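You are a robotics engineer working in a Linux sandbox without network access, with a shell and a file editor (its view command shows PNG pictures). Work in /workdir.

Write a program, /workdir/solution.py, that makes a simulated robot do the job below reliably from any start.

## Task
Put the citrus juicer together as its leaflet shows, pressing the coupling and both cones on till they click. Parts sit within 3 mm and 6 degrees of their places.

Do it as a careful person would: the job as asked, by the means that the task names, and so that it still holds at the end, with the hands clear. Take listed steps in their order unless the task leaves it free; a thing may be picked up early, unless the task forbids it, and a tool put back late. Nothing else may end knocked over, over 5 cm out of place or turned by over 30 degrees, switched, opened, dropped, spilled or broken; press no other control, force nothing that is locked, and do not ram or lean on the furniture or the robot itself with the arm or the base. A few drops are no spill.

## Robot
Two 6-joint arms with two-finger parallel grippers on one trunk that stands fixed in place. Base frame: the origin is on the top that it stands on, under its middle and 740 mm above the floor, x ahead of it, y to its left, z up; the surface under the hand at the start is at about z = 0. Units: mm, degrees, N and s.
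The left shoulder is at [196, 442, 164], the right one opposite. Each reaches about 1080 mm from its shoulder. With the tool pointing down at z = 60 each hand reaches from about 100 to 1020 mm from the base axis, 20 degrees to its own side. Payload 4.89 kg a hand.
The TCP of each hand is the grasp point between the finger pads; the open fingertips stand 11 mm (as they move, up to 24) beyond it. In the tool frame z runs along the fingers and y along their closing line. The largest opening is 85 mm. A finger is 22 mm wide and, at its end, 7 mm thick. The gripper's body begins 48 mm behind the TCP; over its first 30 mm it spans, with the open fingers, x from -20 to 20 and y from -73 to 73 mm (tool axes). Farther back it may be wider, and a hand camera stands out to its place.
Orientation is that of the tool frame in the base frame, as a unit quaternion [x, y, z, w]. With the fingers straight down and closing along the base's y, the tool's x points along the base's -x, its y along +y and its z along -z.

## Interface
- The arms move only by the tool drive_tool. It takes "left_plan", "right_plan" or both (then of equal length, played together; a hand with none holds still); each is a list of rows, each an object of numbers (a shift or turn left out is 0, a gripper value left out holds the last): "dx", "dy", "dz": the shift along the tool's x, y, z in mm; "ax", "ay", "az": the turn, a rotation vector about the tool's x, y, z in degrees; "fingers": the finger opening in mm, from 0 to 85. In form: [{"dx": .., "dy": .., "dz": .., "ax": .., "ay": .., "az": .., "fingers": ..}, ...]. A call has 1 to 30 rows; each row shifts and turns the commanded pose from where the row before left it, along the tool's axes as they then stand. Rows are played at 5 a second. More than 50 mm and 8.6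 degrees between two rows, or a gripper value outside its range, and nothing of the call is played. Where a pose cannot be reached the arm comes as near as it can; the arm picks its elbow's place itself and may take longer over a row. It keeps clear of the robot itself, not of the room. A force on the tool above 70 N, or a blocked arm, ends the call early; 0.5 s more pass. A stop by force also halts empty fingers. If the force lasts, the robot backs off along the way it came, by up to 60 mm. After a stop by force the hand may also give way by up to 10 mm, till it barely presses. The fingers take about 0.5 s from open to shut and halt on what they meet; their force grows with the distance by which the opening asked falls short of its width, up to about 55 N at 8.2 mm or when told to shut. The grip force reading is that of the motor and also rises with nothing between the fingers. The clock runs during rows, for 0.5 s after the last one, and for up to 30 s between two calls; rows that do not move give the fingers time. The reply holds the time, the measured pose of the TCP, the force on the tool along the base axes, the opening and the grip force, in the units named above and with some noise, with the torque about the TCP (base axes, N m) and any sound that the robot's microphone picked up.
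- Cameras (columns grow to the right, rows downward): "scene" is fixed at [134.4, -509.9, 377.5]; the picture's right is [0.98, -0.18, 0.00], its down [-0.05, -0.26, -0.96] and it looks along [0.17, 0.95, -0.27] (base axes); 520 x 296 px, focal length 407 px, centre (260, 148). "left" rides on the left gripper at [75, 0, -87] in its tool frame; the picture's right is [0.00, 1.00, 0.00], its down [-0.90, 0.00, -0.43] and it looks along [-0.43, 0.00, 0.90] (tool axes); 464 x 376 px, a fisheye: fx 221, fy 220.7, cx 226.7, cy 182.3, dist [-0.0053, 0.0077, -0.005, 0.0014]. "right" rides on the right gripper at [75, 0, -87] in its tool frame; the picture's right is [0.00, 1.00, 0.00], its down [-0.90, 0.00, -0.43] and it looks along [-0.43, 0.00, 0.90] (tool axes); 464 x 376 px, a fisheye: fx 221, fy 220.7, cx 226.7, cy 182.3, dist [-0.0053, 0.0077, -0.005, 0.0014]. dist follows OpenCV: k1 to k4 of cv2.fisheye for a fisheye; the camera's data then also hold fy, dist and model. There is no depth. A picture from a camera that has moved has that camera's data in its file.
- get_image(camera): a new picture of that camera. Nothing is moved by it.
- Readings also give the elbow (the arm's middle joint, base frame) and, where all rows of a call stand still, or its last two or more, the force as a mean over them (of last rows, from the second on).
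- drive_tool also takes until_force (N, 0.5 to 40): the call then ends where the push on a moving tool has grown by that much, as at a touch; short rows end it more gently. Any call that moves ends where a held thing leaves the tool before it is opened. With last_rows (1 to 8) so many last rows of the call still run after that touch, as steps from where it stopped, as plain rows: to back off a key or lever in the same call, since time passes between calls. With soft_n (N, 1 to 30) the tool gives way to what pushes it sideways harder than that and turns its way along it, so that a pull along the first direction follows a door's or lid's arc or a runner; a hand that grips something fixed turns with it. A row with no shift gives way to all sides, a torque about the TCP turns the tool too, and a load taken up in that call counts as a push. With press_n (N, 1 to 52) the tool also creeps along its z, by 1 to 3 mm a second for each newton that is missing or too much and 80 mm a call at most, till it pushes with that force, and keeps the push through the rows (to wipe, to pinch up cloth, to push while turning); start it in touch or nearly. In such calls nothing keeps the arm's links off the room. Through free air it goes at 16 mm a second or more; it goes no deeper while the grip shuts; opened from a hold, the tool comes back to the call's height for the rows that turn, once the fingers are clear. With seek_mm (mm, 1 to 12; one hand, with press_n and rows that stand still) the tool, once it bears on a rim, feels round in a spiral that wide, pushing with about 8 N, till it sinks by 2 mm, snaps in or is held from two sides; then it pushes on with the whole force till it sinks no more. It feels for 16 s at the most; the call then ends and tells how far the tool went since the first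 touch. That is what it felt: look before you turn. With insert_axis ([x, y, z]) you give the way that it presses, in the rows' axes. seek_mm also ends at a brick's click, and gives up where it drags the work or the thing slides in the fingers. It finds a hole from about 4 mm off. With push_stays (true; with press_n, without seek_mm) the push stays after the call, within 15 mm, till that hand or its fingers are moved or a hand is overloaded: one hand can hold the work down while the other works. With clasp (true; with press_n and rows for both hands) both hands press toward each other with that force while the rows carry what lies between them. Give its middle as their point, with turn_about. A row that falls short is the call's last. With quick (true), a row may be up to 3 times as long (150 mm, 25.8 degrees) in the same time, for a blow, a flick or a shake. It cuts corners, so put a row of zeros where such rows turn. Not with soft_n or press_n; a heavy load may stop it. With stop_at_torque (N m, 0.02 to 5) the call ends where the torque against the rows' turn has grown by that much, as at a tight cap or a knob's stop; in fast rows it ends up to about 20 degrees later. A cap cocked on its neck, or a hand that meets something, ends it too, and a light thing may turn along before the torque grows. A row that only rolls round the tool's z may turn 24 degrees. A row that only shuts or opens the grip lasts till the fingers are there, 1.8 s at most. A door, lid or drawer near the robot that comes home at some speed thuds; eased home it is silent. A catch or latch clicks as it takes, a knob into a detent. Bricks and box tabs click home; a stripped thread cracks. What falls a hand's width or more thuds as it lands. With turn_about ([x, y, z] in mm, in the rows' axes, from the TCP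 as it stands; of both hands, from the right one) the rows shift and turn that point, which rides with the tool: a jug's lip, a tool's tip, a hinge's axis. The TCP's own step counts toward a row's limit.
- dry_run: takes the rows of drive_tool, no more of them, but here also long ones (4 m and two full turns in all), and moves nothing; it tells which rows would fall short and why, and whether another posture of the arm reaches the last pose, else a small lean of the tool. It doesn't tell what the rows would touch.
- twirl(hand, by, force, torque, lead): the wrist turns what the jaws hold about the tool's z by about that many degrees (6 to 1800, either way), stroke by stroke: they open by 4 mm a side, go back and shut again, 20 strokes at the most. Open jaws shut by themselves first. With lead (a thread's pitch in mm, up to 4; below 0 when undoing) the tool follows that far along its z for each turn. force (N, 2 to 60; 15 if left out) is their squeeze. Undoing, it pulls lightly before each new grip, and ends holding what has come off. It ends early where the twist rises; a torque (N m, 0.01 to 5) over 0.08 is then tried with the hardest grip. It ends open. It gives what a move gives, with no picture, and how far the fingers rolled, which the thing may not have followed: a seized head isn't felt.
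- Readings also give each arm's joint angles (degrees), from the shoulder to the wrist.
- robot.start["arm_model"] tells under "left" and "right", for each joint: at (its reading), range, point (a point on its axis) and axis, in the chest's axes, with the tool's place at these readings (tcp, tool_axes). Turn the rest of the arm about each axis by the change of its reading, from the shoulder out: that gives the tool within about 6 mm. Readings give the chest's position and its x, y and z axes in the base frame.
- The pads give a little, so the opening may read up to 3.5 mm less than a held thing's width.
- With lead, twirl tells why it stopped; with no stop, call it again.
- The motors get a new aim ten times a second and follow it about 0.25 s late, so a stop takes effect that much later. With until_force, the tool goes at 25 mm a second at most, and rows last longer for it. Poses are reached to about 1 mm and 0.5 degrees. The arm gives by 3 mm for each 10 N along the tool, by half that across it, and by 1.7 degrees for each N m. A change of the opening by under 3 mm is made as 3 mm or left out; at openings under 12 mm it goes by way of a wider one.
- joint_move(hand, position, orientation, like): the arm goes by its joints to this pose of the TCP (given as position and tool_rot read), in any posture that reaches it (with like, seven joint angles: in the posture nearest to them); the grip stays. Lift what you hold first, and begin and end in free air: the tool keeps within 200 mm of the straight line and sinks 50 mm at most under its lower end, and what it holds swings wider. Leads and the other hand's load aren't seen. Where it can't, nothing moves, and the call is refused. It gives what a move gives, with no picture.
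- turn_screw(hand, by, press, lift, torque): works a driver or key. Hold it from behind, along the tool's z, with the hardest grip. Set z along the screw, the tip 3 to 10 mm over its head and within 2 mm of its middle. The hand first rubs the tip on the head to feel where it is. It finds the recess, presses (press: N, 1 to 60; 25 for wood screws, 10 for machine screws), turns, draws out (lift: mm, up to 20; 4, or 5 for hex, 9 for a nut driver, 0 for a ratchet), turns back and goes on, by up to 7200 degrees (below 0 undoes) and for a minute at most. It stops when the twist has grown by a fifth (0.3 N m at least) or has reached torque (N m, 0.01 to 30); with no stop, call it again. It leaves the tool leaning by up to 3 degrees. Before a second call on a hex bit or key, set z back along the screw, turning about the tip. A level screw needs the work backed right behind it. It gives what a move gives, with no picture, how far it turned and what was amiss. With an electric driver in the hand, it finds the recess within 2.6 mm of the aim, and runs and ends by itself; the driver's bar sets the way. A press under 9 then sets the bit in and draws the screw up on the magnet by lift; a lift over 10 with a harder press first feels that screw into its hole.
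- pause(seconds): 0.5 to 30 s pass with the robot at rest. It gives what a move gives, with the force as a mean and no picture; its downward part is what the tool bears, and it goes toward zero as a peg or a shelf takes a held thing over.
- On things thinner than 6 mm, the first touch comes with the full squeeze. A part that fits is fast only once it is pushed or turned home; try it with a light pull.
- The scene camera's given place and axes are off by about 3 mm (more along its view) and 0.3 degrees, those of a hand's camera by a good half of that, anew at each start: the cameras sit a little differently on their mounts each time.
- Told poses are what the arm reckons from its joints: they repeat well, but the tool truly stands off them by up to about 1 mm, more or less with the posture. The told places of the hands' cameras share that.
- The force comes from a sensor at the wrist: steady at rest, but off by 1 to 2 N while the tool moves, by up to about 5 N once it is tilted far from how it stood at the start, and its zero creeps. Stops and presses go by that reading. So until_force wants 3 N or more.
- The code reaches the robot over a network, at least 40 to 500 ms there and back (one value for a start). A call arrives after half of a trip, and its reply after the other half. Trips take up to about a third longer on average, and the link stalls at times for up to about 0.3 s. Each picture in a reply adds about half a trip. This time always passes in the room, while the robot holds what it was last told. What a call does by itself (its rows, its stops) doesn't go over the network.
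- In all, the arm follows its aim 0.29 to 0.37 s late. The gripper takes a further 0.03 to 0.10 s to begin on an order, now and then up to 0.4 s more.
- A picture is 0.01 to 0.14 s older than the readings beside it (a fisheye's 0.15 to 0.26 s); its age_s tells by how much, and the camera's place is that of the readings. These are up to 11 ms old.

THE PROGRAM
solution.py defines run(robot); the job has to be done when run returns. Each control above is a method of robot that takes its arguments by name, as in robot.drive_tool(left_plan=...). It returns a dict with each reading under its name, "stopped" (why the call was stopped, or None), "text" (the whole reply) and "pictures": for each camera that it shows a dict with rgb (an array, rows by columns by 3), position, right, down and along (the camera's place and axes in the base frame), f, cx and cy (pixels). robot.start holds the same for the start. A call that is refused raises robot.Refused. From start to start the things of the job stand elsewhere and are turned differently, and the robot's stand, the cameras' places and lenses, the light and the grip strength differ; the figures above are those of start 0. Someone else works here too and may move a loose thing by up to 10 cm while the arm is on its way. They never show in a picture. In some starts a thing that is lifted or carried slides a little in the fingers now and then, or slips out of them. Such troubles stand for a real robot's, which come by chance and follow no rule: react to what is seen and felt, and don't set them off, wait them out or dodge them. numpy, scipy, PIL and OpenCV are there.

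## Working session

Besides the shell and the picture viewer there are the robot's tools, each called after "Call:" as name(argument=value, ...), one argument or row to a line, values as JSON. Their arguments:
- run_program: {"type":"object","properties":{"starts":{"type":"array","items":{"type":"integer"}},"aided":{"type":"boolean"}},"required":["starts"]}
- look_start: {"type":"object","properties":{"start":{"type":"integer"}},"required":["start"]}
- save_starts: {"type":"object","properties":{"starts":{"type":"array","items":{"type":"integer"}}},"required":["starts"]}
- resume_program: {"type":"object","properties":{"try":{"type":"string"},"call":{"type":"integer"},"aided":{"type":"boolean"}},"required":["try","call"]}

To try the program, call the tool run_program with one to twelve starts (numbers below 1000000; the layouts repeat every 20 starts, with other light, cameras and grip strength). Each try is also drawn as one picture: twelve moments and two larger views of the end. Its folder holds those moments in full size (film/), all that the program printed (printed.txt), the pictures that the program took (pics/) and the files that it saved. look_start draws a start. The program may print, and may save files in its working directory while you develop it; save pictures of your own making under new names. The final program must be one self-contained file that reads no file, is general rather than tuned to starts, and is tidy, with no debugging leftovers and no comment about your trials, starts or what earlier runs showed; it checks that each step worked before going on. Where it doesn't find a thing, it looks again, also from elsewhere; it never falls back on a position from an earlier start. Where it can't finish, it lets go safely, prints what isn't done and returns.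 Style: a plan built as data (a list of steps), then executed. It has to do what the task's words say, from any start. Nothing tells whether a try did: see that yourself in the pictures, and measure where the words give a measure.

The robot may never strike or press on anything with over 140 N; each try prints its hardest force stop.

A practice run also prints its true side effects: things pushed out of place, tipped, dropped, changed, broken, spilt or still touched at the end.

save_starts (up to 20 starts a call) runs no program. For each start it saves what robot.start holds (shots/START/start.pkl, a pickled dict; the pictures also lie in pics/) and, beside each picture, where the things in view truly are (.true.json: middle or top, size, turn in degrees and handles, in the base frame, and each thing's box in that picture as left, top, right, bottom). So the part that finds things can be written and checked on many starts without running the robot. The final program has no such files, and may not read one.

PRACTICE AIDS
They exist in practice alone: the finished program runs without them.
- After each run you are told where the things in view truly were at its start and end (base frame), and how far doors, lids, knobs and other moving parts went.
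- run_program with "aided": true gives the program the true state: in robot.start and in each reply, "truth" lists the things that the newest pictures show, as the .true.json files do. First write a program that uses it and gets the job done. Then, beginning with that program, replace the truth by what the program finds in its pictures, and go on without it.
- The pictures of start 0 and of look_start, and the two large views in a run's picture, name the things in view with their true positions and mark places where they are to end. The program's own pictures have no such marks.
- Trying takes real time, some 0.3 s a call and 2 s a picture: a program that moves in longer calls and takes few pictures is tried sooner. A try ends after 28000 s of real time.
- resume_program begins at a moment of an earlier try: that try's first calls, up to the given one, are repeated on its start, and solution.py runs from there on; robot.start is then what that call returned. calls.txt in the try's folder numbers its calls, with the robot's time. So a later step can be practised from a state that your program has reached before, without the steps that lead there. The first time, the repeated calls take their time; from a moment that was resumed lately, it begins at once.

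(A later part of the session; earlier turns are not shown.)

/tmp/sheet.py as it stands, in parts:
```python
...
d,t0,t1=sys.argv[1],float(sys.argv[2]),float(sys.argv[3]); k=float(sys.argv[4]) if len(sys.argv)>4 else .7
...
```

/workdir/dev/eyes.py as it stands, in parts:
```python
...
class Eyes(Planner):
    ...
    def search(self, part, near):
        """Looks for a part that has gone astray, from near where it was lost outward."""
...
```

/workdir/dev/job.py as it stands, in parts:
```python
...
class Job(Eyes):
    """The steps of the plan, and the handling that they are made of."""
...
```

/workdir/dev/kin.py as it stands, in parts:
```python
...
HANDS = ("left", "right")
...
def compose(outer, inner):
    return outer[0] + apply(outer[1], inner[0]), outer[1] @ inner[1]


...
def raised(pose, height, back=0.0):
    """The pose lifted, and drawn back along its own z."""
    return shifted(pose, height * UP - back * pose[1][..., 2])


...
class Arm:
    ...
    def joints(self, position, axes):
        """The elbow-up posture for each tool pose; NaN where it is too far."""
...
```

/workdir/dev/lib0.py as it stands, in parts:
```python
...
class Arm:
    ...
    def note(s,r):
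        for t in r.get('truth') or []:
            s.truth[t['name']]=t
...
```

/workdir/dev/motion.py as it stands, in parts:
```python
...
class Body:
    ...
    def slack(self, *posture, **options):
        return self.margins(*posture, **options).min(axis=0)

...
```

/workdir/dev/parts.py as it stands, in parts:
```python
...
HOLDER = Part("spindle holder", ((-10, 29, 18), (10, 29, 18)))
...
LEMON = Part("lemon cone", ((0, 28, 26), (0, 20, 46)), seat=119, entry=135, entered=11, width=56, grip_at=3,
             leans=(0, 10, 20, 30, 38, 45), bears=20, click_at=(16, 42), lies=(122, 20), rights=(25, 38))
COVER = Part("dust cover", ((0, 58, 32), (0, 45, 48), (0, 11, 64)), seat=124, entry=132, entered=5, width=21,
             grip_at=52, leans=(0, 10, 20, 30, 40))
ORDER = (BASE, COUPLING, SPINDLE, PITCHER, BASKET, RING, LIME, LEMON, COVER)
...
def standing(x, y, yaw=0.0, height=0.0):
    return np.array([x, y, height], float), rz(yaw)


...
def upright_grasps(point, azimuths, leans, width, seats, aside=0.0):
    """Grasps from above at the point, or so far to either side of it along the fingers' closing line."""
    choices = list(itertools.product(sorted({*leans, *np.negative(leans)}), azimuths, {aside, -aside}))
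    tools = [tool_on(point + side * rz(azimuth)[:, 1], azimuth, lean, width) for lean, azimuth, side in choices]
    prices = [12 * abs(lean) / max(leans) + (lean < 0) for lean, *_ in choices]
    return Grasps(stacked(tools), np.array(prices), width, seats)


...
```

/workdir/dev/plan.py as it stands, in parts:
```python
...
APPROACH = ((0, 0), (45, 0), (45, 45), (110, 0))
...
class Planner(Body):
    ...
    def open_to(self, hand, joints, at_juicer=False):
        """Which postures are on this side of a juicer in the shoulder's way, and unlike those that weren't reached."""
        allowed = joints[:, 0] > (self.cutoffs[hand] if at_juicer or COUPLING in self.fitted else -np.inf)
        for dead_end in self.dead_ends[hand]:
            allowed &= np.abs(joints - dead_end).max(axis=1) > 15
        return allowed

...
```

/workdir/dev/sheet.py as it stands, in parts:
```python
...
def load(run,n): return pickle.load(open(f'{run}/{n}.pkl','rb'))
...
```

Call:
run_program(
  starts=[2024,2025,2026,2027,2028,2029,2030,2031,2032,2033,2035,2038],
)

```text
start 2024: the program ran to its end; ended at 643 s after 471 calls; force stops 0; side effects: none; picture: runs/066_start2024/film.png
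truly, at the start (base frame, mm): juicer motor base middle [407.0, 271.0, 37.0], turned 87.0 degrees; drive spindle middle [283.0, 419.0, 31.0], turned -90.0 degrees; juice pitcher middle [447.0, 515.0, 30.0], turned -9.0 degrees; pulp basket middle [411.0, 81.0, 13.0], turned -91.0 degrees; pulp control ring middle [224.0, 14.0, 12.0], turned 108.0 degrees; dust cover middle [180.0, 610.0, 32.0], turned -85.0 degrees; drive coupling middle [220.0, 482.0, 11.0], turned -13.0 degrees; lime cone middle [256.0, 182.0, 17.0], turned -19.0 degrees; lemon cone middle [215.0, 318.0, 23.0], turned -174.0 degrees; citrus juicer leaflet middle [640.0, 300.0, 133.0], turned -90.0 degrees; spindle holder middle [283.0, 419.0, 9.0], turned -90.0 degrees; brass thumb nut middle [326.0, -225.0, 8.0], turned -90.0 degrees; brass thumb nut middle [271.0, -225.0, 8.0], turned -90.0 degrees
truly, at the end (base frame, mm): juicer motor base middle [407.0, 271.0, 37.0], turned 87.0 degrees; juice pitcher middle [407.0, 280.0, 92.0], turned 88.0 degrees; pulp basket middle [407.0, 271.0, 119.0], turned -91.0 degrees; pulp control ring middle [407.0, 271.0, 121.0], turned 87.0 degrees; dust cover middle [408.0, 271.0, 157.0], turned -85.0 degrees; lemon cone middle [407.0, 271.0, 142.0], turned -130.0 degrees; citrus juicer leaflet middle [640.0, 300.0, 133.0], turned -90.0 degrees; spindle holder middle [283.0, 419.0, 9.0], turned -90.0 degrees
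Trying again: the pulp control ring has moved.
The juicer is put together.

start 2025: the program ran to its end; ended at 642 s after 480 calls; force stops 0; side effects: none; picture: runs/066_start2025/film.png
truly, at the start (base frame, mm): juicer motor base middle [371.0, 539.0, 37.0], turned -5.0 degrees; drive spindle middle [211.0, 554.0, 31.0], turned -103.0 degrees; juice pitcher middle [423.0, 716.0, 30.0], turned -22.0 degrees; pulp basket middle [386.0, 322.0, 13.0], turned -91.0 degrees; pulp control ring middle [232.0, 344.0, 12.0], turned 138.0 degrees; dust cover middle [393.0, 898.0, 32.0], turned 7.0 degrees; drive coupling middle [273.0, 459.0, 11.0], turned 49.0 degrees; lime cone middle [492.0, 559.0, 17.0], turned -107.0 degrees; lemon cone middle [143.0, 673.0, 23.0], turned 28.0 degrees; glass vase middle [441.0, -105.0, 50.0], turned -90.0 degrees; glass vase middle [494.0, -180.0, 50.0], turned -90.0 degrees; glass vase middle [361.0, -105.0, 50.0], turned -90.0 degrees; brass thumb nut middle [326.0, 25.0, 8.0], turned -90.0 degrees; sprouting stand leaflet middle [640.0, -310.0, 133.0], turned -90.0 degrees; stand post middle [276.0, -47.0, 51.0], turned -90.0 degrees; stand post middle [276.0, -103.0, 51.0], turned -90.0 degrees
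truly, at the end (base frame, mm): juicer motor base middle [371.0, 539.0, 37.0], turned -5.0 degrees; juice pitcher middle [381.0, 538.0, 92.0], turned -6.0 degrees; pulp basket middle [371.0, 540.0, 119.0], turned -91.0 degrees; pulp control ring middle [371.0, 540.0, 121.0], turned -7.0 degrees; dust cover middle [371.0, 539.0, 157.0], turned 7.0 degrees; lemon cone middle [371.0, 540.0, 142.0], turned 29.0 degrees; citrus juicer leaflet middle [640.0, 550.0, 133.0], turned -90.0 degrees; spindle holder middle [211.0, 554.0, 9.0], turned -103.0 degrees
The juicer is put together.

start 2026: the program ran to its end; ended at 616 s after 456 calls; force stops 0; side effects: none; picture: runs/066_start2026/film.png
truly, at the start (base frame, mm): juicer motor base middle [404.0, 183.0, 37.0], turned -157.0 degrees; drive spindle middle [260.0, 308.0, 31.0], turned -85.0 degrees; juice pitcher middle [399.0, 338.0, 30.0], turned -1.0 degrees; pulp basket middle [450.0, -4.0, 13.0], turned -74.0 degrees; pulp control ring middle [275.0, -95.0, 12.0], turned 2.0 degrees; dust cover middle [214.0, 540.0, 32.0], turned 79.0 degrees; drive coupling middle [206.0, 47.0, 11.0], turned 146.0 degrees; lime cone middle [316.0, -212.0, 17.0], turned 70.0 degrees; lemon cone middle [211.0, 210.0, 23.0], turned 38.0 degrees; citrus juicer leaflet middle [640.0, 200.0, 133.0], turned -90.0 degrees; spindle holder middle [260.0, 308.0, 9.0], turned -85.0 degrees; brass thumb nut middle [326.0, -325.0, 8.0], turned -90.0 degrees
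truly, at the end (base frame, mm): juicer motor base middle [404.0, 183.0, 37.0], turned -157.0 degrees; juice pitcher middle [395.0, 179.0, 92.0], turned -158.0 degrees; pulp basket middle [403.0, 184.0, 119.0], turned -74.0 degrees; pulp control ring middle [403.0, 184.0, 121.0], turned -158.0 degrees; dust cover middle [403.0, 183.0, 157.0], turned 80.0 degrees; lemon cone middle [404.0, 184.0, 142.0], turned 53.0 degrees; spindle holder middle [260.0, 308.0, 9.0], turned -85.0 degrees; citrus juicer leaflet middle [640.0, 200.0, 133.0], turned -90.0 degrees
The juicer is put together.

start 2027: the program ran to its end; ended at 627 s after 507 calls; force stops 0; side effects: none; picture: runs/066_start2027/film.png
truly, at the start (base frame, mm): juicer motor base middle [141.0, 146.0, 37.0], turned -168.0 degrees; drive spindle middle [347.0, 231.0, 31.0], turned -84.0 degrees; juice pitcher middle [364.0, 86.0, 30.0], turned -169.0 degrees; pulp basket middle [531.0, -238.0, 13.0], turned -76.0 degrees; pulp control ring middle [146.0, -30.0, 12.0], turned -35.0 degrees; dust cover middle [485.0, 412.0, 32.0], turned 14.0 degrees; drive coupling middle [428.0, -42.0, 11.0], turned 83.0 degrees; lime cone middle [342.0, -93.0, 17.0], turned -154.0 degrees; lemon cone middle [319.0, 357.0, 23.0], turned -117.0 degrees; citrus juicer leaflet middle [633.0, 74.0, 133.0], turned -89.0 degrees; spindle holder middle [347.0, 231.0, 9.0], turned -84.0 degrees
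truly, at the end (base frame, mm): juicer motor base middle [141.0, 146.0, 37.0], turned -168.0 degrees; drive spindle middle [141.0, 146.0, 103.0], turned -82.0 degrees; juice pitcher middle [132.0, 144.0, 92.0], turned -168.0 degrees; pulp basket middle [141.0, 146.0, 119.0], turned -76.0 degrees; pulp control ring middle [141.0, 146.0, 121.0], turned -167.0 degrees; dust cover middle [141.0, 147.0, 157.0], turned 14.0 degrees; drive coupling middle [141.0, 146.0, 77.0], turned -81.0 degrees; lemon cone middle [141.0, 146.0, 142.0], turned -119.0 degrees; spindle holder middle [347.0, 231.0, 9.0], turned -84.0 degrees
The juicer is put together.

start 2028: the program ran to its end; ended at 915 s after 506 calls; force stops 0; side effects: none; picture: runs/066_start2028/film.png
truly, at the start (base frame, mm): juicer motor base middle [376.0, 10.0, 37.0], turned 174.0 degrees; drive spindle middle [271.0, 198.0, 31.0], turned -98.0 degrees; juice pitcher middle [433.0, 313.0, 30.0], turned 1.0 degrees; pulp basket middle [284.0, -234.0, 13.0], turned 160.0 degrees; pulp control ring middle [128.0, -50.0, 12.0], turned -36.0 degrees; dust cover middle [252.0, 405.0, 32.0], turned -76.0 degrees; drive coupling middle [169.0, 217.0, 11.0], turned 124.0 degrees; lime cone middle [493.0, -136.0, 17.0], turned -130.0 degrees; lemon cone middle [221.0, 93.0, 23.0], turned -167.0 degrees; citrus juicer leaflet middle [640.0, 100.0, 133.0], turned -90.0 degrees; spindle holder middle [271.0, 197.0, 9.0], turned -98.0 degrees
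truly, at the end (base frame, mm): juicer motor base middle [376.0, 10.0, 37.0], turned 174.0 degrees; juice pitcher middle [367.0, 11.0, 92.0], turned 174.0 degrees; pulp basket middle [377.0, 10.0, 119.0], turned 160.0 degrees; pulp control ring middle [377.0, 10.0, 121.0], turned 173.0 degrees; dust cover middle [377.0, 11.0, 157.0], turned -75.0 degrees; lime cone middle [376.0, 10.0, 133.0], turned -131.0 degrees; lemon cone middle [376.0, 10.0, 142.0], turned -168.0 degrees; spindle holder middle [271.0, 197.0, 9.0], turned -98.0 degrees; citrus juicer leaflet middle [640.0, 100.0, 133.0], turned -90.0 degrees
Trying again: the lime cone has moved.
The juicer is put together.

start 2029: the program ran to its end; ended at 673 s after 492 calls; force stops 0; side effects: none; picture: runs/066_start2029/film.png
truly, at the start (base frame, mm): juicer motor base middle [355.0, 537.0, 37.0], turned 37.0 degrees; drive spindle middle [304.0, 688.0, 31.0], turned -105.0 degrees; juice pitcher middle [124.0, 799.0, 30.0], turned 176.0 degrees; pulp basket middle [418.0, 356.0, 13.0], turned -91.0 degrees; pulp control ring middle [410.0, 214.0, 12.0], turned 8.0 degrees; dust cover middle [416.0, 923.0, 32.0], turned -156.0 degrees; drive coupling middle [216.0, 364.0, 11.0], turned -118.0 degrees; lime cone middle [227.0, 443.0, 17.0], turned -28.0 degrees; lemon cone middle [207.0, 618.0, 23.0], turned -160.0 degrees; glass vase middle [361.0, -55.0, 50.0], turned -90.0 degrees; glass vase middle [441.0, -55.0, 50.0], turned -90.0 degrees; stand post middle [276.0, 3.0, 51.0], turned -90.0 degrees; stand post middle [276.0, -53.0, 51.0], turned -90.0 degrees; brass thumb nut middle [326.0, 75.0, 8.0], turned -90.0 degrees; brass thumb nut middle [271.0, 75.0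, 8.0], turned -90.0 degrees; post holder middle [276.0, -25.0, 10.0], turned -90.0 degrees
truly, at the end (base frame, mm): juicer motor base middle [355.0, 537.0, 37.0], turned 37.0 degrees; juice pitcher middle [362.0, 543.0, 92.0], turned 38.0 degrees; pulp basket middle [355.0, 536.0, 119.0], turned -91.0 degrees; pulp control ring middle [355.0, 537.0, 121.0], turned 38.0 degrees; dust cover middle [355.0, 537.0, 157.0], turned -157.0 degrees; lemon cone middle [355.0, 537.0, 142.0], turned -175.0 degrees; citrus juicer leaflet middle [638.0, 543.0, 133.0], turned -90.0 degrees; spindle holder middle [304.0, 688.0, 9.0], turned -105.0 degrees
Trying again: the pulp control ring has moved.
The juicer is put together.

start 2030: the program ran to its end; ended at 892 s after 648 calls; force stops 0; side effects: none; picture: runs/066_start2030/film.png
truly, at the start (base frame, mm): juicer motor base middle [395.0, 120.0, 37.0], turned 77.0 degrees; drive spindle middle [242.0, 199.0, 31.0], turned -91.0 degrees; juice pitcher middle [432.0, 272.0, 30.0], turned -1.0 degrees; pulp basket middle [435.0, -71.0, 13.0], turned 89.0 degrees; pulp control ring middle [451.0, -234.0, 12.0], turned 105.0 degrees; dust cover middle [461.0, 427.0, 32.0], turned 179.0 degrees; drive coupling middle [238.0, -104.0, 11.0], turned 171.0 degrees; lime cone middle [506.0, 80.0, 17.0], turned 95.0 degrees; lemon cone middle [275.0, 49.0, 23.0], turned 97.0 degrees; citrus juicer leaflet middle [640.0, 100.0, 133.0], turned -90.0 degrees; spindle holder middle [242.0, 199.0, 9.0], turned -91.0 degrees
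truly, at the end (base frame, mm): juicer motor base middle [394.0, 120.0, 37.0], turned 77.0 degrees; juice pitcher middle [397.0, 129.0, 92.0], turned 76.0 degrees; pulp basket middle [394.0, 119.0, 119.0], turned 85.0 degrees; pulp control ring middle [394.0, 119.0, 121.0], turned 76.0 degrees; dust cover middle [394.0, 120.0, 157.0], turned 178.0 degrees; lemon cone middle [394.0, 120.0, 142.0], turned 97.0 degrees; citrus juicer leaflet middle [640.0, 100.0, 133.0], turned -90.0 degrees; spindle holder middle [242.0, 199.0, 9.0], turned -91.0 degrees
The juicer is put together.

start 2031: the program ran to its end; ended at 783 s after 479 calls; force stops 0; side effects: none; picture: runs/066_start2031/film.png
truly, at the start (base frame, mm): juicer motor base middle [206.0, 319.0, 37.0], turned 163.0 degrees; drive spindle middle [177.0, 478.0, 31.0], turned -72.0 degrees; juice pitcher middle [378.0, 569.0, 30.0], turned -2.0 degrees; pulp basket middle [388.0, 187.0, 13.0], turned 103.0 degrees; pulp control ring middle [99.0, 160.0, 12.0], turned 177.0 degrees; dust cover middle [172.0, 703.0, 32.0], turned -117.0 degrees; drive coupling middle [264.0, 198.0, 11.0], turned 158.0 degrees; lime cone middle [437.0, 402.0, 17.0], turned -149.0 degrees; lemon cone middle [345.0, 443.0, 23.0], turned -62.0 degrees; spindle holder middle [177.0, 478.0, 9.0], turned -72.0 degrees; glass vase middle [391.0, -255.0, 50.0], turned -90.0 degrees; brass thumb nut middle [276.0, -125.0, 8.0], turned -90.0 degrees; citrus juicer leaflet middle [590.0, 400.0, 133.0], turned -90.0 degrees; glass vase middle [444.0, -330.0, 50.0], turned -90.0 degrees
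truly, at the end (base frame, mm): juicer motor base middle [206.0, 319.0, 37.0], turned 163.0 degrees; drive spindle middle [207.0, 319.0, 103.0], turned -100.0 degrees; juice pitcher middle [197.0, 322.0, 92.0], turned 164.0 degrees; pulp basket middle [206.0, 320.0, 119.0], turned 134.0 degrees; pulp control ring middle [206.0, 320.0, 121.0], turned 163.0 degrees; dust cover middle [502.0, 31.0, 32.0], turned -117.0 degrees; lime cone middle [207.0, 319.0, 133.0], turned -149.0 degrees; lemon cone middle [309.0, 644.0, 23.0], turned -88.0 degrees; spindle holder middle [177.0, 478.0, 9.0], turned -72.0 degrees; citrus juicer leaflet middle [590.0, 400.0, 133.0], turned -90.0 degrees
Trying again: a part slipped out of the right hand.
Trying again: no hand reaches the lemon cone.
Trying again: no hand reaches the lemon cone.
Trying again: no hand reaches the lemon cone.
Trying again: no hand reaches the lemon cone.
Trying again: no hand reaches the lemon cone.
Trying again: no hand reaches the lemon cone.
Trying again: no hand reaches the lemon cone.
Trying again: no hand reaches the lemon cone.
Trying again: no hand reaches the lemon cone.
Trying again: no hand reaches the lemon cone.
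Trying again: no hand reaches the lemon cone.
Trying again: no hand reaches the lemon cone.
Trying again: no hand reaches the lemon cone.
Trying again: no hand reaches the lemon cone.
Trying again: no hand reaches the lemon cone.
Stopped: all tries have failed.
Not done: press the lemon cone onto the lime cone.
Not done: check the handle once more.
Not done: check the tab once more.
Not done: put the dust cover on.
Not done: see that the tab has stayed under the cover.

start 2032: the program ran to its end; ended at 721 s after 445 calls; force stops 0; side effects: none; picture: runs/066_start2032/film.png
truly, at the start (base frame, mm): juicer motor base middle [344.0, 52.0, 37.0], turned -55.0 degrees; drive spindle middle [316.0, 193.0, 31.0], turned -106.0 degrees; juice pitcher middle [456.0, 275.0, 30.0], turned 0.0 degrees; pulp basket middle [561.0, -189.0, 13.0], turned -87.0 degrees; pulp control ring middle [267.0, -250.0, 12.0], turned 81.0 degrees; dust cover middle [264.0, 388.0, 32.0], turned -62.0 degrees; drive coupling middle [280.0, 268.0, 11.0], turned 10.0 degrees; lime cone middle [493.0, 41.0, 17.0], turned 92.0 degrees; lemon cone middle [224.0, 191.0, 23.0], turned -112.0 degrees; citrus juicer leaflet middle [644.0, 112.0, 133.0], turned -91.0 degrees; spindle holder middle [316.0, 193.0, 9.0], turned -106.0 degrees
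truly, at the end (base frame, mm): juicer motor base middle [344.0, 52.0, 37.0], turned -55.0 degrees; juice pitcher middle [349.0, 45.0, 92.0], turned -54.0 degrees; pulp basket middle [343.0, 52.0, 119.0], turned -87.0 degrees; pulp control ring middle [343.0, 52.0, 121.0], turned -53.0 degrees; dust cover middle [344.0, 52.0, 157.0], turned -62.0 degrees; lime cone middle [343.0, 53.0, 133.0], turned 93.0 degrees; lemon cone middle [343.0, 53.0, 142.0], turned -141.0 degrees; spindle holder middle [316.0, 193.0, 9.0], turned -106.0 degrees; citrus juicer leaflet middle [644.0, 112.0, 133.0], turned -91.0 degrees
The juicer is put together.

start 2033: the program ran to its end; ended at 916 s after 606 calls; force stops 0; side effects: none; picture: runs/066_start2033/film.png
truly, at the start (base frame, mm): juicer motor base middle [410.0, 100.0, 37.0], turned 78.0 degrees; drive spindle middle [263.0, 168.0, 31.0], turned -77.0 degrees; juice pitcher middle [409.0, 310.0, 30.0], turned 8.0 degrees; pulp basket middle [452.0, -113.0, 13.0], turned -87.0 degrees; pulp control ring middle [233.0, -225.0, 12.0], turned 55.0 degrees; dust cover middle [581.0, 425.0, 32.0], turned 174.0 degrees; drive coupling middle [298.0, -27.0, 11.0], turned 138.0 degrees; lime cone middle [227.0, -58.0, 17.0], turned 89.0 degrees; lemon cone middle [214.0, 58.0, 23.0], turned 63.0 degrees; citrus juicer leaflet middle [640.0, 100.0, 133.0], turned -90.0 degrees
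truly, at the end (base frame, mm): juicer motor base middle [410.0, 100.0, 37.0], turned 78.0 degrees; juice pitcher middle [413.0, 110.0, 92.0], turned 79.0 degrees; pulp basket middle [411.0, 100.0, 119.0], turned -91.0 degrees; pulp control ring middle [410.0, 101.0, 121.0], turned 79.0 degrees; dust cover middle [412.0, 101.0, 157.0], turned 175.0 degrees; lemon cone middle [410.0, 101.0, 142.0], turned 32.0 degrees; citrus juicer leaflet middle [640.0, 100.0, 133.0], turned -90.0 degrees; spindle holder middle [264.0, 168.0, 9.0], turned -77.0 degrees
Trying again: the drive coupling has moved.
Trying again: a part slipped out of the right hand.
Trying again: the drive spindle slipped out of the fingers.
Trying again: a part slipped out of the left hand.
The juicer is put together.

start 2035: the program ran to its end; ended at 956 s after 600 calls; force stops 0; side effects: none; picture: runs/066_start2035/film.png
truly, at the start (base frame, mm): juicer motor base middle [354.0, 190.0, 37.0], turned -95.0 degrees; drive spindle middle [310.0, 314.0, 31.0], turned -92.0 degrees; juice pitcher middle [416.0, 432.0, 30.0], turned 96.0 degrees; pulp basket middle [383.0, -45.0, 13.0], turned 175.0 degrees; pulp control ring middle [145.0, 44.0, 12.0], turned 25.0 degrees; dust cover middle [223.0, 527.0, 32.0], turned -22.0 degrees; drive coupling middle [257.0, 187.0, 11.0], turned 63.0 degrees; lime cone middle [485.0, 84.0, 17.0], turned 73.0 degrees; lemon cone middle [480.0, 286.0, 23.0], turned -59.0 degrees; citrus juicer leaflet middle [643.0, 174.0, 133.0], turned -91.0 degrees; spindle holder middle [310.0, 314.0, 9.0], turned -92.0 degrees
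truly, at the end (base frame, mm): juicer motor base middle [354.0, 190.0, 37.0], turned -95.0 degrees; juice pitcher middle [353.0, 180.0, 92.0], turned -95.0 degrees; pulp basket middle [353.0, 189.0, 119.0], turned 174.0 degrees; pulp control ring middle [353.0, 189.0, 121.0], turned -93.0 degrees; dust cover middle [352.0, 188.0, 157.0], turned -21.0 degrees; lemon cone middle [353.0, 190.0, 142.0], turned 12.0 degrees; spindle holder middle [310.0, 314.0, 9.0], turned -92.0 degrees; citrus juicer leaflet middle [643.0, 174.0, 133.0], turned -91.0 degrees
Trying again: a part slipped out of the right hand.
Trying again: a part slipped out of the right hand.
Trying again: a part slipped out of the left hand.
The juicer is put together.

start 2038: the program ran to its end; ended at 928 s after 578 calls; force stops 0; side effects: none; picture: runs/066_start2038/film.png
truly, at the start (base frame, mm): juicer motor base middle [162.0, 151.0, 37.0], turned -25.0 degrees; drive spindle middle [332.0, 275.0, 31.0], turned -115.0 degrees; juice pitcher middle [406.0, 153.0, 30.0], turned -5.0 degrees; pulp basket middle [438.0, -63.0, 13.0], turned -167.0 degrees; pulp control ring middle [284.0, -114.0, 12.0], turned -114.0 degrees; dust cover middle [481.0, 385.0, 32.0], turned 178.0 degrees; drive coupling middle [162.0, 3.0, 11.0], turned -3.0 degrees; lime cone middle [263.0, 10.0, 17.0], turned -82.0 degrees; lemon cone middle [206.0, 299.0, 23.0], turned -174.0 degrees; citrus juicer leaflet middle [635.0, 74.0, 133.0], turned -88.0 degrees; spindle holder middle [332.0, 275.0, 9.0], turned -115.0 degrees
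truly, at the end (base frame, mm): juicer motor base middle [162.0, 151.0, 37.0], turned -25.0 degrees; juice pitcher middle [171.0, 148.0, 92.0], turned -25.0 degrees; pulp basket middle [163.0, 152.0, 119.0], turned -164.0 degrees; pulp control ring middle [163.0, 152.0, 121.0], turned -23.0 degrees; dust cover middle [162.0, 152.0, 157.0], turned -178.0 degrees; drive coupling middle [162.0, 151.0, 77.0], turned 166.0 degrees; lemon cone middle [162.0, 152.0, 142.0], turned -161.0 degrees; spindle holder middle [332.0, 275.0, 9.0], turned -115.0 degrees
Trying again: a part slipped out of the right hand.
Trying again: a part slipped out of the right hand.
The juicer is put together.
```

View /workdir/runs/066_start2031/film.png

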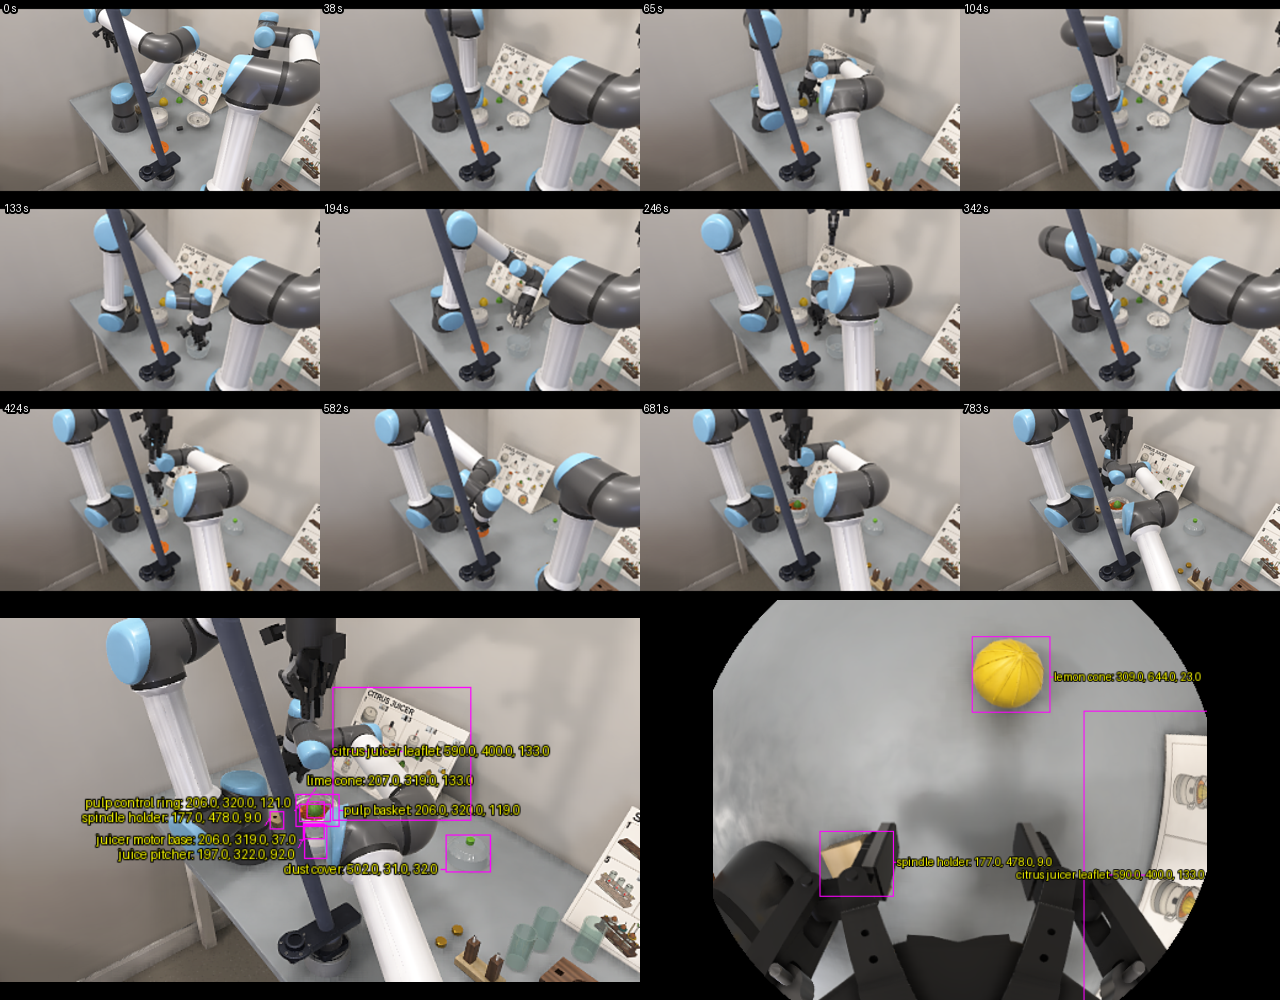

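```bash
cd /workdir; tail -32 runs/066_start2031/calls.txt | awk '{printf "%s:%s:%s ", $1,$2,$4}'; echo; ls shots | tr '\n' ' '; sed -n 95,215p dev/kin.py
```

```text
448:744.1:dry_run 449:746.1:drive_tool 450:747.5:pause 451:747.8:get_image 452:748.5:dry_run 453:750.5:drive_tool 454:751.7:pause 455:752.0:get_image 456:753.1:dry_run 457:755.2:drive_tool 458:756.5:pause 459:756.7:get_image 460:757.4:dry_run 461:760.8:drive_tool 462:762.1:pause 463:762.4:get_image 464:763.3:dry_run 465:767.1:drive_tool 466:768.4:pause 467:768.7:get_image 468:769.2:dry_run 469:771.5:drive_tool 470:772.8:pause 471:773.0:get_image 472:774.0:dry_run 473:776.5:drive_tool 474:777.8:pause 475:778.0:get_image 476:778.5:dry_run 477:780.8:drive_tool 478:782.0:pause 479:782.3:get_image 
0 1 10 11 12 13 14 15 16 17 18 19 2 3 4 443 447 455 5 6 7 8 9 

def box(*sides):
    """The points of the grid with these values along its axes."""
    return np.stack(np.meshgrid(*sides, indexing="ij"), axis=-1).reshape(-1, len(sides)).astype(float)


def lathe(*profile):
    """Points on a round body, from pairs of radius and height."""
    return np.vstack([circle(radius, height, 48) for radius, height in profile])


def tip_reach(gap):
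    """How far the fingertips stand beyond the TCP at that opening."""
    return float(np.interp(gap, [0, 20, 40, 60, 85], [24.0, 24.0, 22.7, 18.9, 11.0]))


def hand_balls(gap):
    """Balls (x, y, z, radius in the tool frame) that enclose the gripper and its camera."""
    tip, half = tip_reach(gap), gap / 2
    balls = [(0, 0, -135, 42), (0, 0, -105, 40), (82, 0, -98, 26), (52, 0, -112, 16)]
    for s in (-1, 1):
        balls += [(0, s * 18, -74, 27), (0, s * (46 + 0.12 * gap), -68, 19), (0, s * (33 + 0.25 * gap), tip - 68, 17),
                  (0, s * (half + 14), tip - 48, 16), (0, s * (half + 5), tip - 28, 12),
                  (6, s * (half + 3.5), tip - 7, 6), (-6, s * (half + 3.5), tip - 7, 6)]
    return np.array(balls, float)


class Arm:
    """The kinematics and the shape of one arm, for many postures at once."""

    LATERAL, UPPER, FORE, WRIST, TOOL = 134.0, 425.0, 392.0, 100.0, 242.0

    def __init__(self, hand, start):
        model = start["arm_model"][hand]
        self.side = 1.0 if hand == "left" else -1.0
        self.root = np.array(start["chest position"]) + model["point"][0]
        low, high = np.delete(np.array(model["range"]), 2, axis=0).T
        self.low = np.maximum(low + 4, [-999, -999, 14, -999, 28, -999])
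        self.high = np.minimum(high - 3, [999, 999, 999, 999, 152, 999])

    def frames(self, joints):
        q = np.radians(np.atleast_2d(joints))[:, :, None]
        heading = -self.side * q[:, 0]
        ahead = np.hstack([np.cos(heading), np.sin(heading), 0 * heading])
        inward = self.side * np.cross(ahead, UP)
        elbow = self.root + self.UPPER * (np.sin(q[:, 1]) * ahead + np.cos(q[:, 1]) * UP)
        fore = q[:, 1] + q[:, 2]
        wrist = elbow + self.FORE * (np.sin(fore) * ahead + np.cos(fore) * UP)
        pitch = fore - q[:, 3]
        out = np.cos(pitch) * ahead - np.sin(pitch) * UP
        z = -(np.cos(pitch) * UP + np.sin(pitch) * ahead) * np.sin(q[:, 4]) + inward * np.cos(q[:, 4])
        x = -out * np.cos(q[:, 5]) + self.side * np.cross(z, out) * np.sin(q[:, 5])
        centre = wrist + self.LATERAL * inward + self.WRIST * out
        return inward, elbow, wrist, out, centre, np.stack([x, np.cross(z, x), z], axis=-1)

    def pose(self, joints):
        *_, centre, axes = self.frames(joints)
        return centre + self.TOOL * axes[..., 2], axes

    def joints(self, position, axes):
        """The elbow-up posture for each tool pose; NaN where it is too far."""
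        axes = np.reshape(axes, (-1, 3, 3))
        z = axes[..., 2]
        centre = np.reshape(position, (-1, 3)) - self.TOOL * z - self.root
        with np.errstate(invalid="ignore"):
            aside = np.arcsin(self.LATERAL / np.hypot(*centre[:, :2].T))
            heading = np.arctan2(centre[:, 1], centre[:, 0]) + self.side * aside
            ahead = np.stack([np.cos(heading), np.sin(heading), 0 * heading], axis=-1)
            inward = self.side * np.cross(ahead, UP)
            out = unit(self.side * np.cross(inward, z))
            wrist = centre - self.WRIST * out
            far, high = (wrist * ahead).sum(-1), wrist[:, 2]
            bend = np.arccos((far ** 2 + high ** 2 - self.UPPER ** 2 - self.FORE ** 2) / (2 * self.UPPER * self.FORE))
            lift = np.arctan2(far, high) - np.arctan2(self.FORE * np.sin(bend), self.UPPER + self.FORE * np.cos(bend))
            pitch = np.arctan2(-out[:, 2], (out * ahead).sum(-1))
            x = axes[..., 0]
            roll = np.arctan2(self.side * (x * np.cross(z, out)).sum(-1), -(x * out).sum(-1))
            q = np.degrees(np.stack([-self.side * heading, lift, bend, lift + bend - pitch,
                                     np.arccos((z * inward).sum(-1)), roll], axis=-1))
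        return q

    def links(self, joints):
        """For each link its two ends, its radius and the number of balls that stand for it."""
        inward, elbow, wrist, out, centre, axes = self.frames(joints)
        root = self.root + 0 * inward
        z = axes[..., 2]
        return [(root - 140 * UP, root + 20 * UP, 62, 4),
                (root + 60 * inward, root + 158 * inward - 0.05 * (elbow - root), 60, 3),
                (root + 138 * inward + 0.15 * (elbow - root), root + 138 * inward + 0.9 * (elbow - root), 52, 7),
                (elbow + 20 * inward, elbow + 147 * inward, 58, 4),
                (elbow + 7 * inward + 0.15 * (wrist - elbow), wrist + 7 * inward, 41, 9),
                (wrist - 13 * inward, wrist + 127 * inward, 42, 5),
                (centre - 110 * out, centre + 10 * out, 42, 4),
                (centre - 20 * z, centre + 80 * z, 42, 4)]

    def balls(self, joints, gap, load=()):
        groups = []
        for a, b, radius, count in self.links(joints):
            points = a[:, None] + np.linspace(0, 1, count)[:, None] * (b - a)[:, None]
            groups.append((points, np.full(count, float(radius))))
        position, axes = self.pose(joints)
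        for local in (hand_balls(gap), np.reshape(load, (-1, 4))):
            groups.append((position[:, None] + local[:, :3] @ axes.transpose(0, 2, 1), local[:, 3]))
        return groups


def between(first, second):
    """The least gap between two sets of balls, for each posture."""
    (p, r), (q, s) = first, second
    square = (p ** 2).sum(-1)[:, :, None] + (q ** 2).sum(-1)[:, None, :] - 2 * p @ q.transpose(0, 2, 1)
    return (np.sqrt(np.maximum(square, 0)) - r[:, None] - s).min(axis=(1, 2))


def slimmed(groups):
    """The arm's balls with its load made smaller: the robot keeps a wide berth of itself, but not of what it holds."""
    return [*groups[:-1], (groups[-1][0], groups[-1][1] - 28)]


def joined(groups):
    return np.concatenate([g[0] for g in groups], axis=1), np.concatenate([g[1] for g in groups])
```

```bash
cd /workdir && grep -h "wall" runs/065_start531/log.txt; cat > /tmp/a.py <<'E'
exec(open('/workdir/dev/env.py').read())
class Rb: start=pickle.load(open('/workdir/shots/11/start.pkl','rb'))
import re
m=re.search(r'wall ([\d.]+) leaflet \((?:np.float64\()?([\d.]+)\)?, (?:np.float64\()?([\d.]+)',open('/workdir/runs/065_start531/log.txt').read())
J=Job(Rb); J.room.wall=float(m[1]); J.room.leaflet=(float(m[2]),float(m[3])); J.room.right_end=J.room.wall-960
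J.fitted=list(ORDER[:-2])
for p in J.fitted: J.note(p,standing(206,319,163,p.seat))
J.note(HOLDER,standing(177,478,-72)); J.note(COVER,standing(502,31)); J.note(LEMON,standing(309,644))
print({h:J.arms[h].root for h in HANDS},J.cutoffs, J.arms['left'].low,J.arms['left'].high)
J.room.berth=0
for lean in (0,20,30,38,45,52,58,62):
    g=upright_grasps((0,0,3),range(0,360,5),(lean or 1,),56,True)
    tools=compose(J.where[LEMON],g.tools)
    out=[]
    for h in HANDS:
        sl=[];op=[]
        for rise,back in APPROACH:
            q=J.arms[h].joints(*raised(tools,rise,back)); sl.append(J.slack(h,q,g.opening,skip={LEMON},partner=False)); op.append(J.open_to(h,q))
        sl=np.min(sl,axis=0); op=np.all(op,axis=0)
        out.append((h,round(sl.max(),1),round(np.where(op,sl,-999).max(),1)))
    print(lean,out)
E
python3 /tmp/a.py
```

```text
  32  survey  wall 851.0 leaflet (np.float64(489.0), np.float64(401.0))
{'left': array([ 60. , 420. , 163.9]), 'right': array([  60. , -420. ,  163.9])} {'left': -55.32525821692747, 'right': -inf} [-166.  -91.   14.  -62.   28. -171.] [167. 109. 161. 270. 152. 172.]
0 [('left', np.float64(-49.3), np.float64(-999.0)), ('right', np.float64(-999.0), np.float64(-999.0))]
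20 [('left', np.float64(-35.9), np.float64(-53.4)), ('right', np.float64(-999.0), np.float64(-999.0))]
30 [('left', np.float64(-10.2), np.float64(-49.3)), ('right', np.float64(-999.0), np.float64(-999.0))]
38 [('left', np.float64(5.2), np.float64(-49.3)), ('right', np.float64(-999.0), np.float64(-999.0))]
45 [('left', np.float64(11.3), np.float64(-49.0)), ('right', np.float64(-999.0), np.float64(-999.0))]
52 [('left', np.float64(15.5), np.float64(-45.3)), ('right', np.float64(-999.0), np.float64(-999.0))]
58 [('left', np.float64(17.2), np.float64(-37.7)), ('right', np.float64(-999.0), np.float64(-999.0))]
62 [('left', np.float64(15.7), np.float64(-32.3)), ('right', np.float64(-999.0), np.float64(-999.0))]
```

View /workdir/runs/066_start2038/film.png

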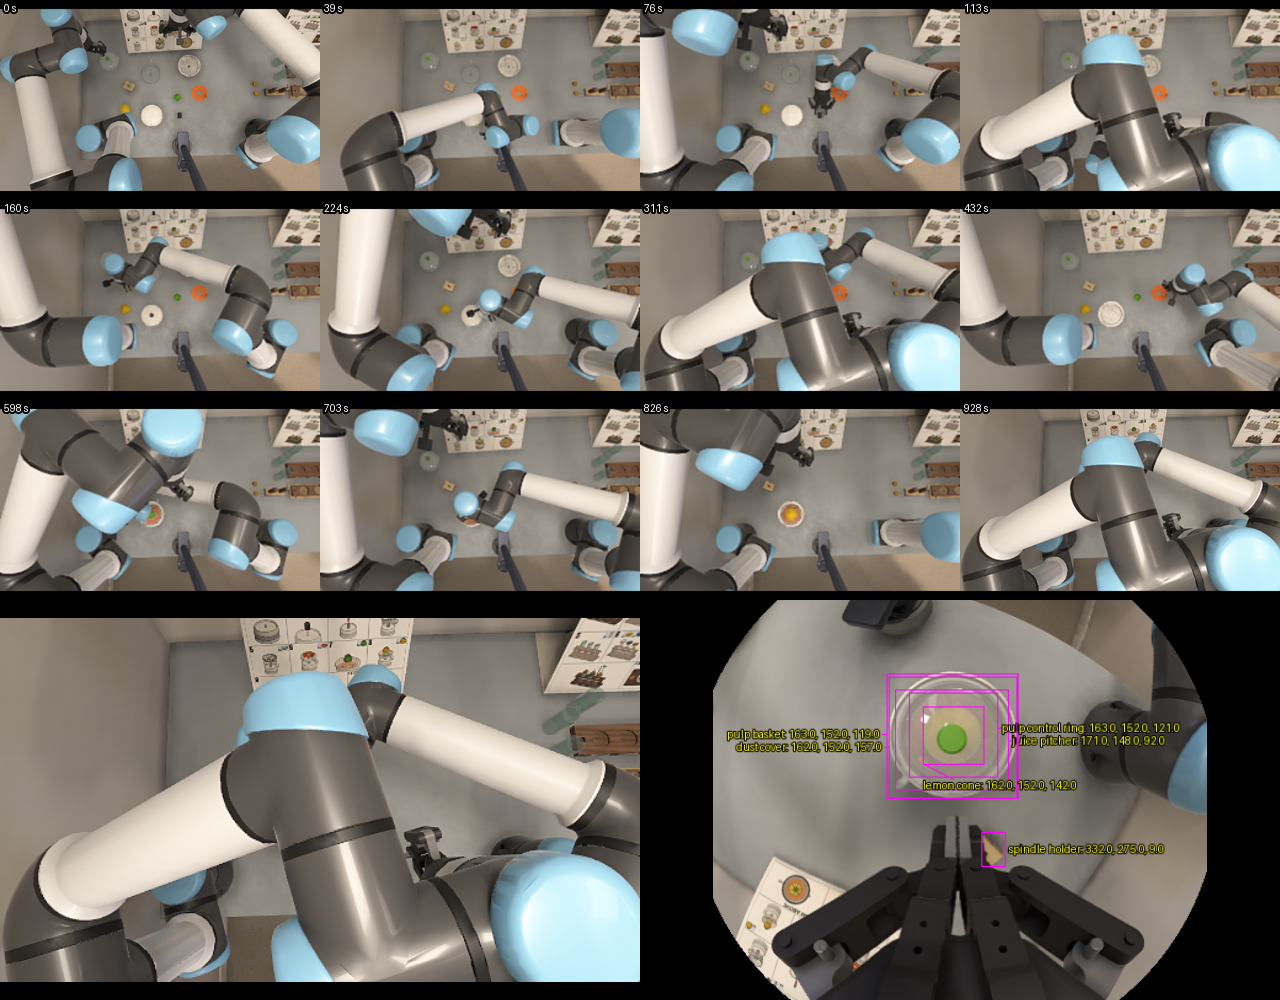

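```bash
cd /workdir && md5sum solution.py runs/066_start2038/solution.py; grep -c "slipped" runs/066_*/printed.txt | sed 's/runs.066_start//; s/.printed.txt//' | tr '\n' ' '; echo; grep -l "is put together" runs/066_*/printed.txt | wc -l
```

```text
841497fd1aa741bed3fb571ccb222df9  solution.py
841497fd1aa741bed3fb571ccb222df9  runs/066_start2038/solution.py
2024:0 2025:0 2026:0 2027:0 2028:0 2029:0 2030:0 2031:1 2032:0 2033:3 2035:3 2038:2 
11
```

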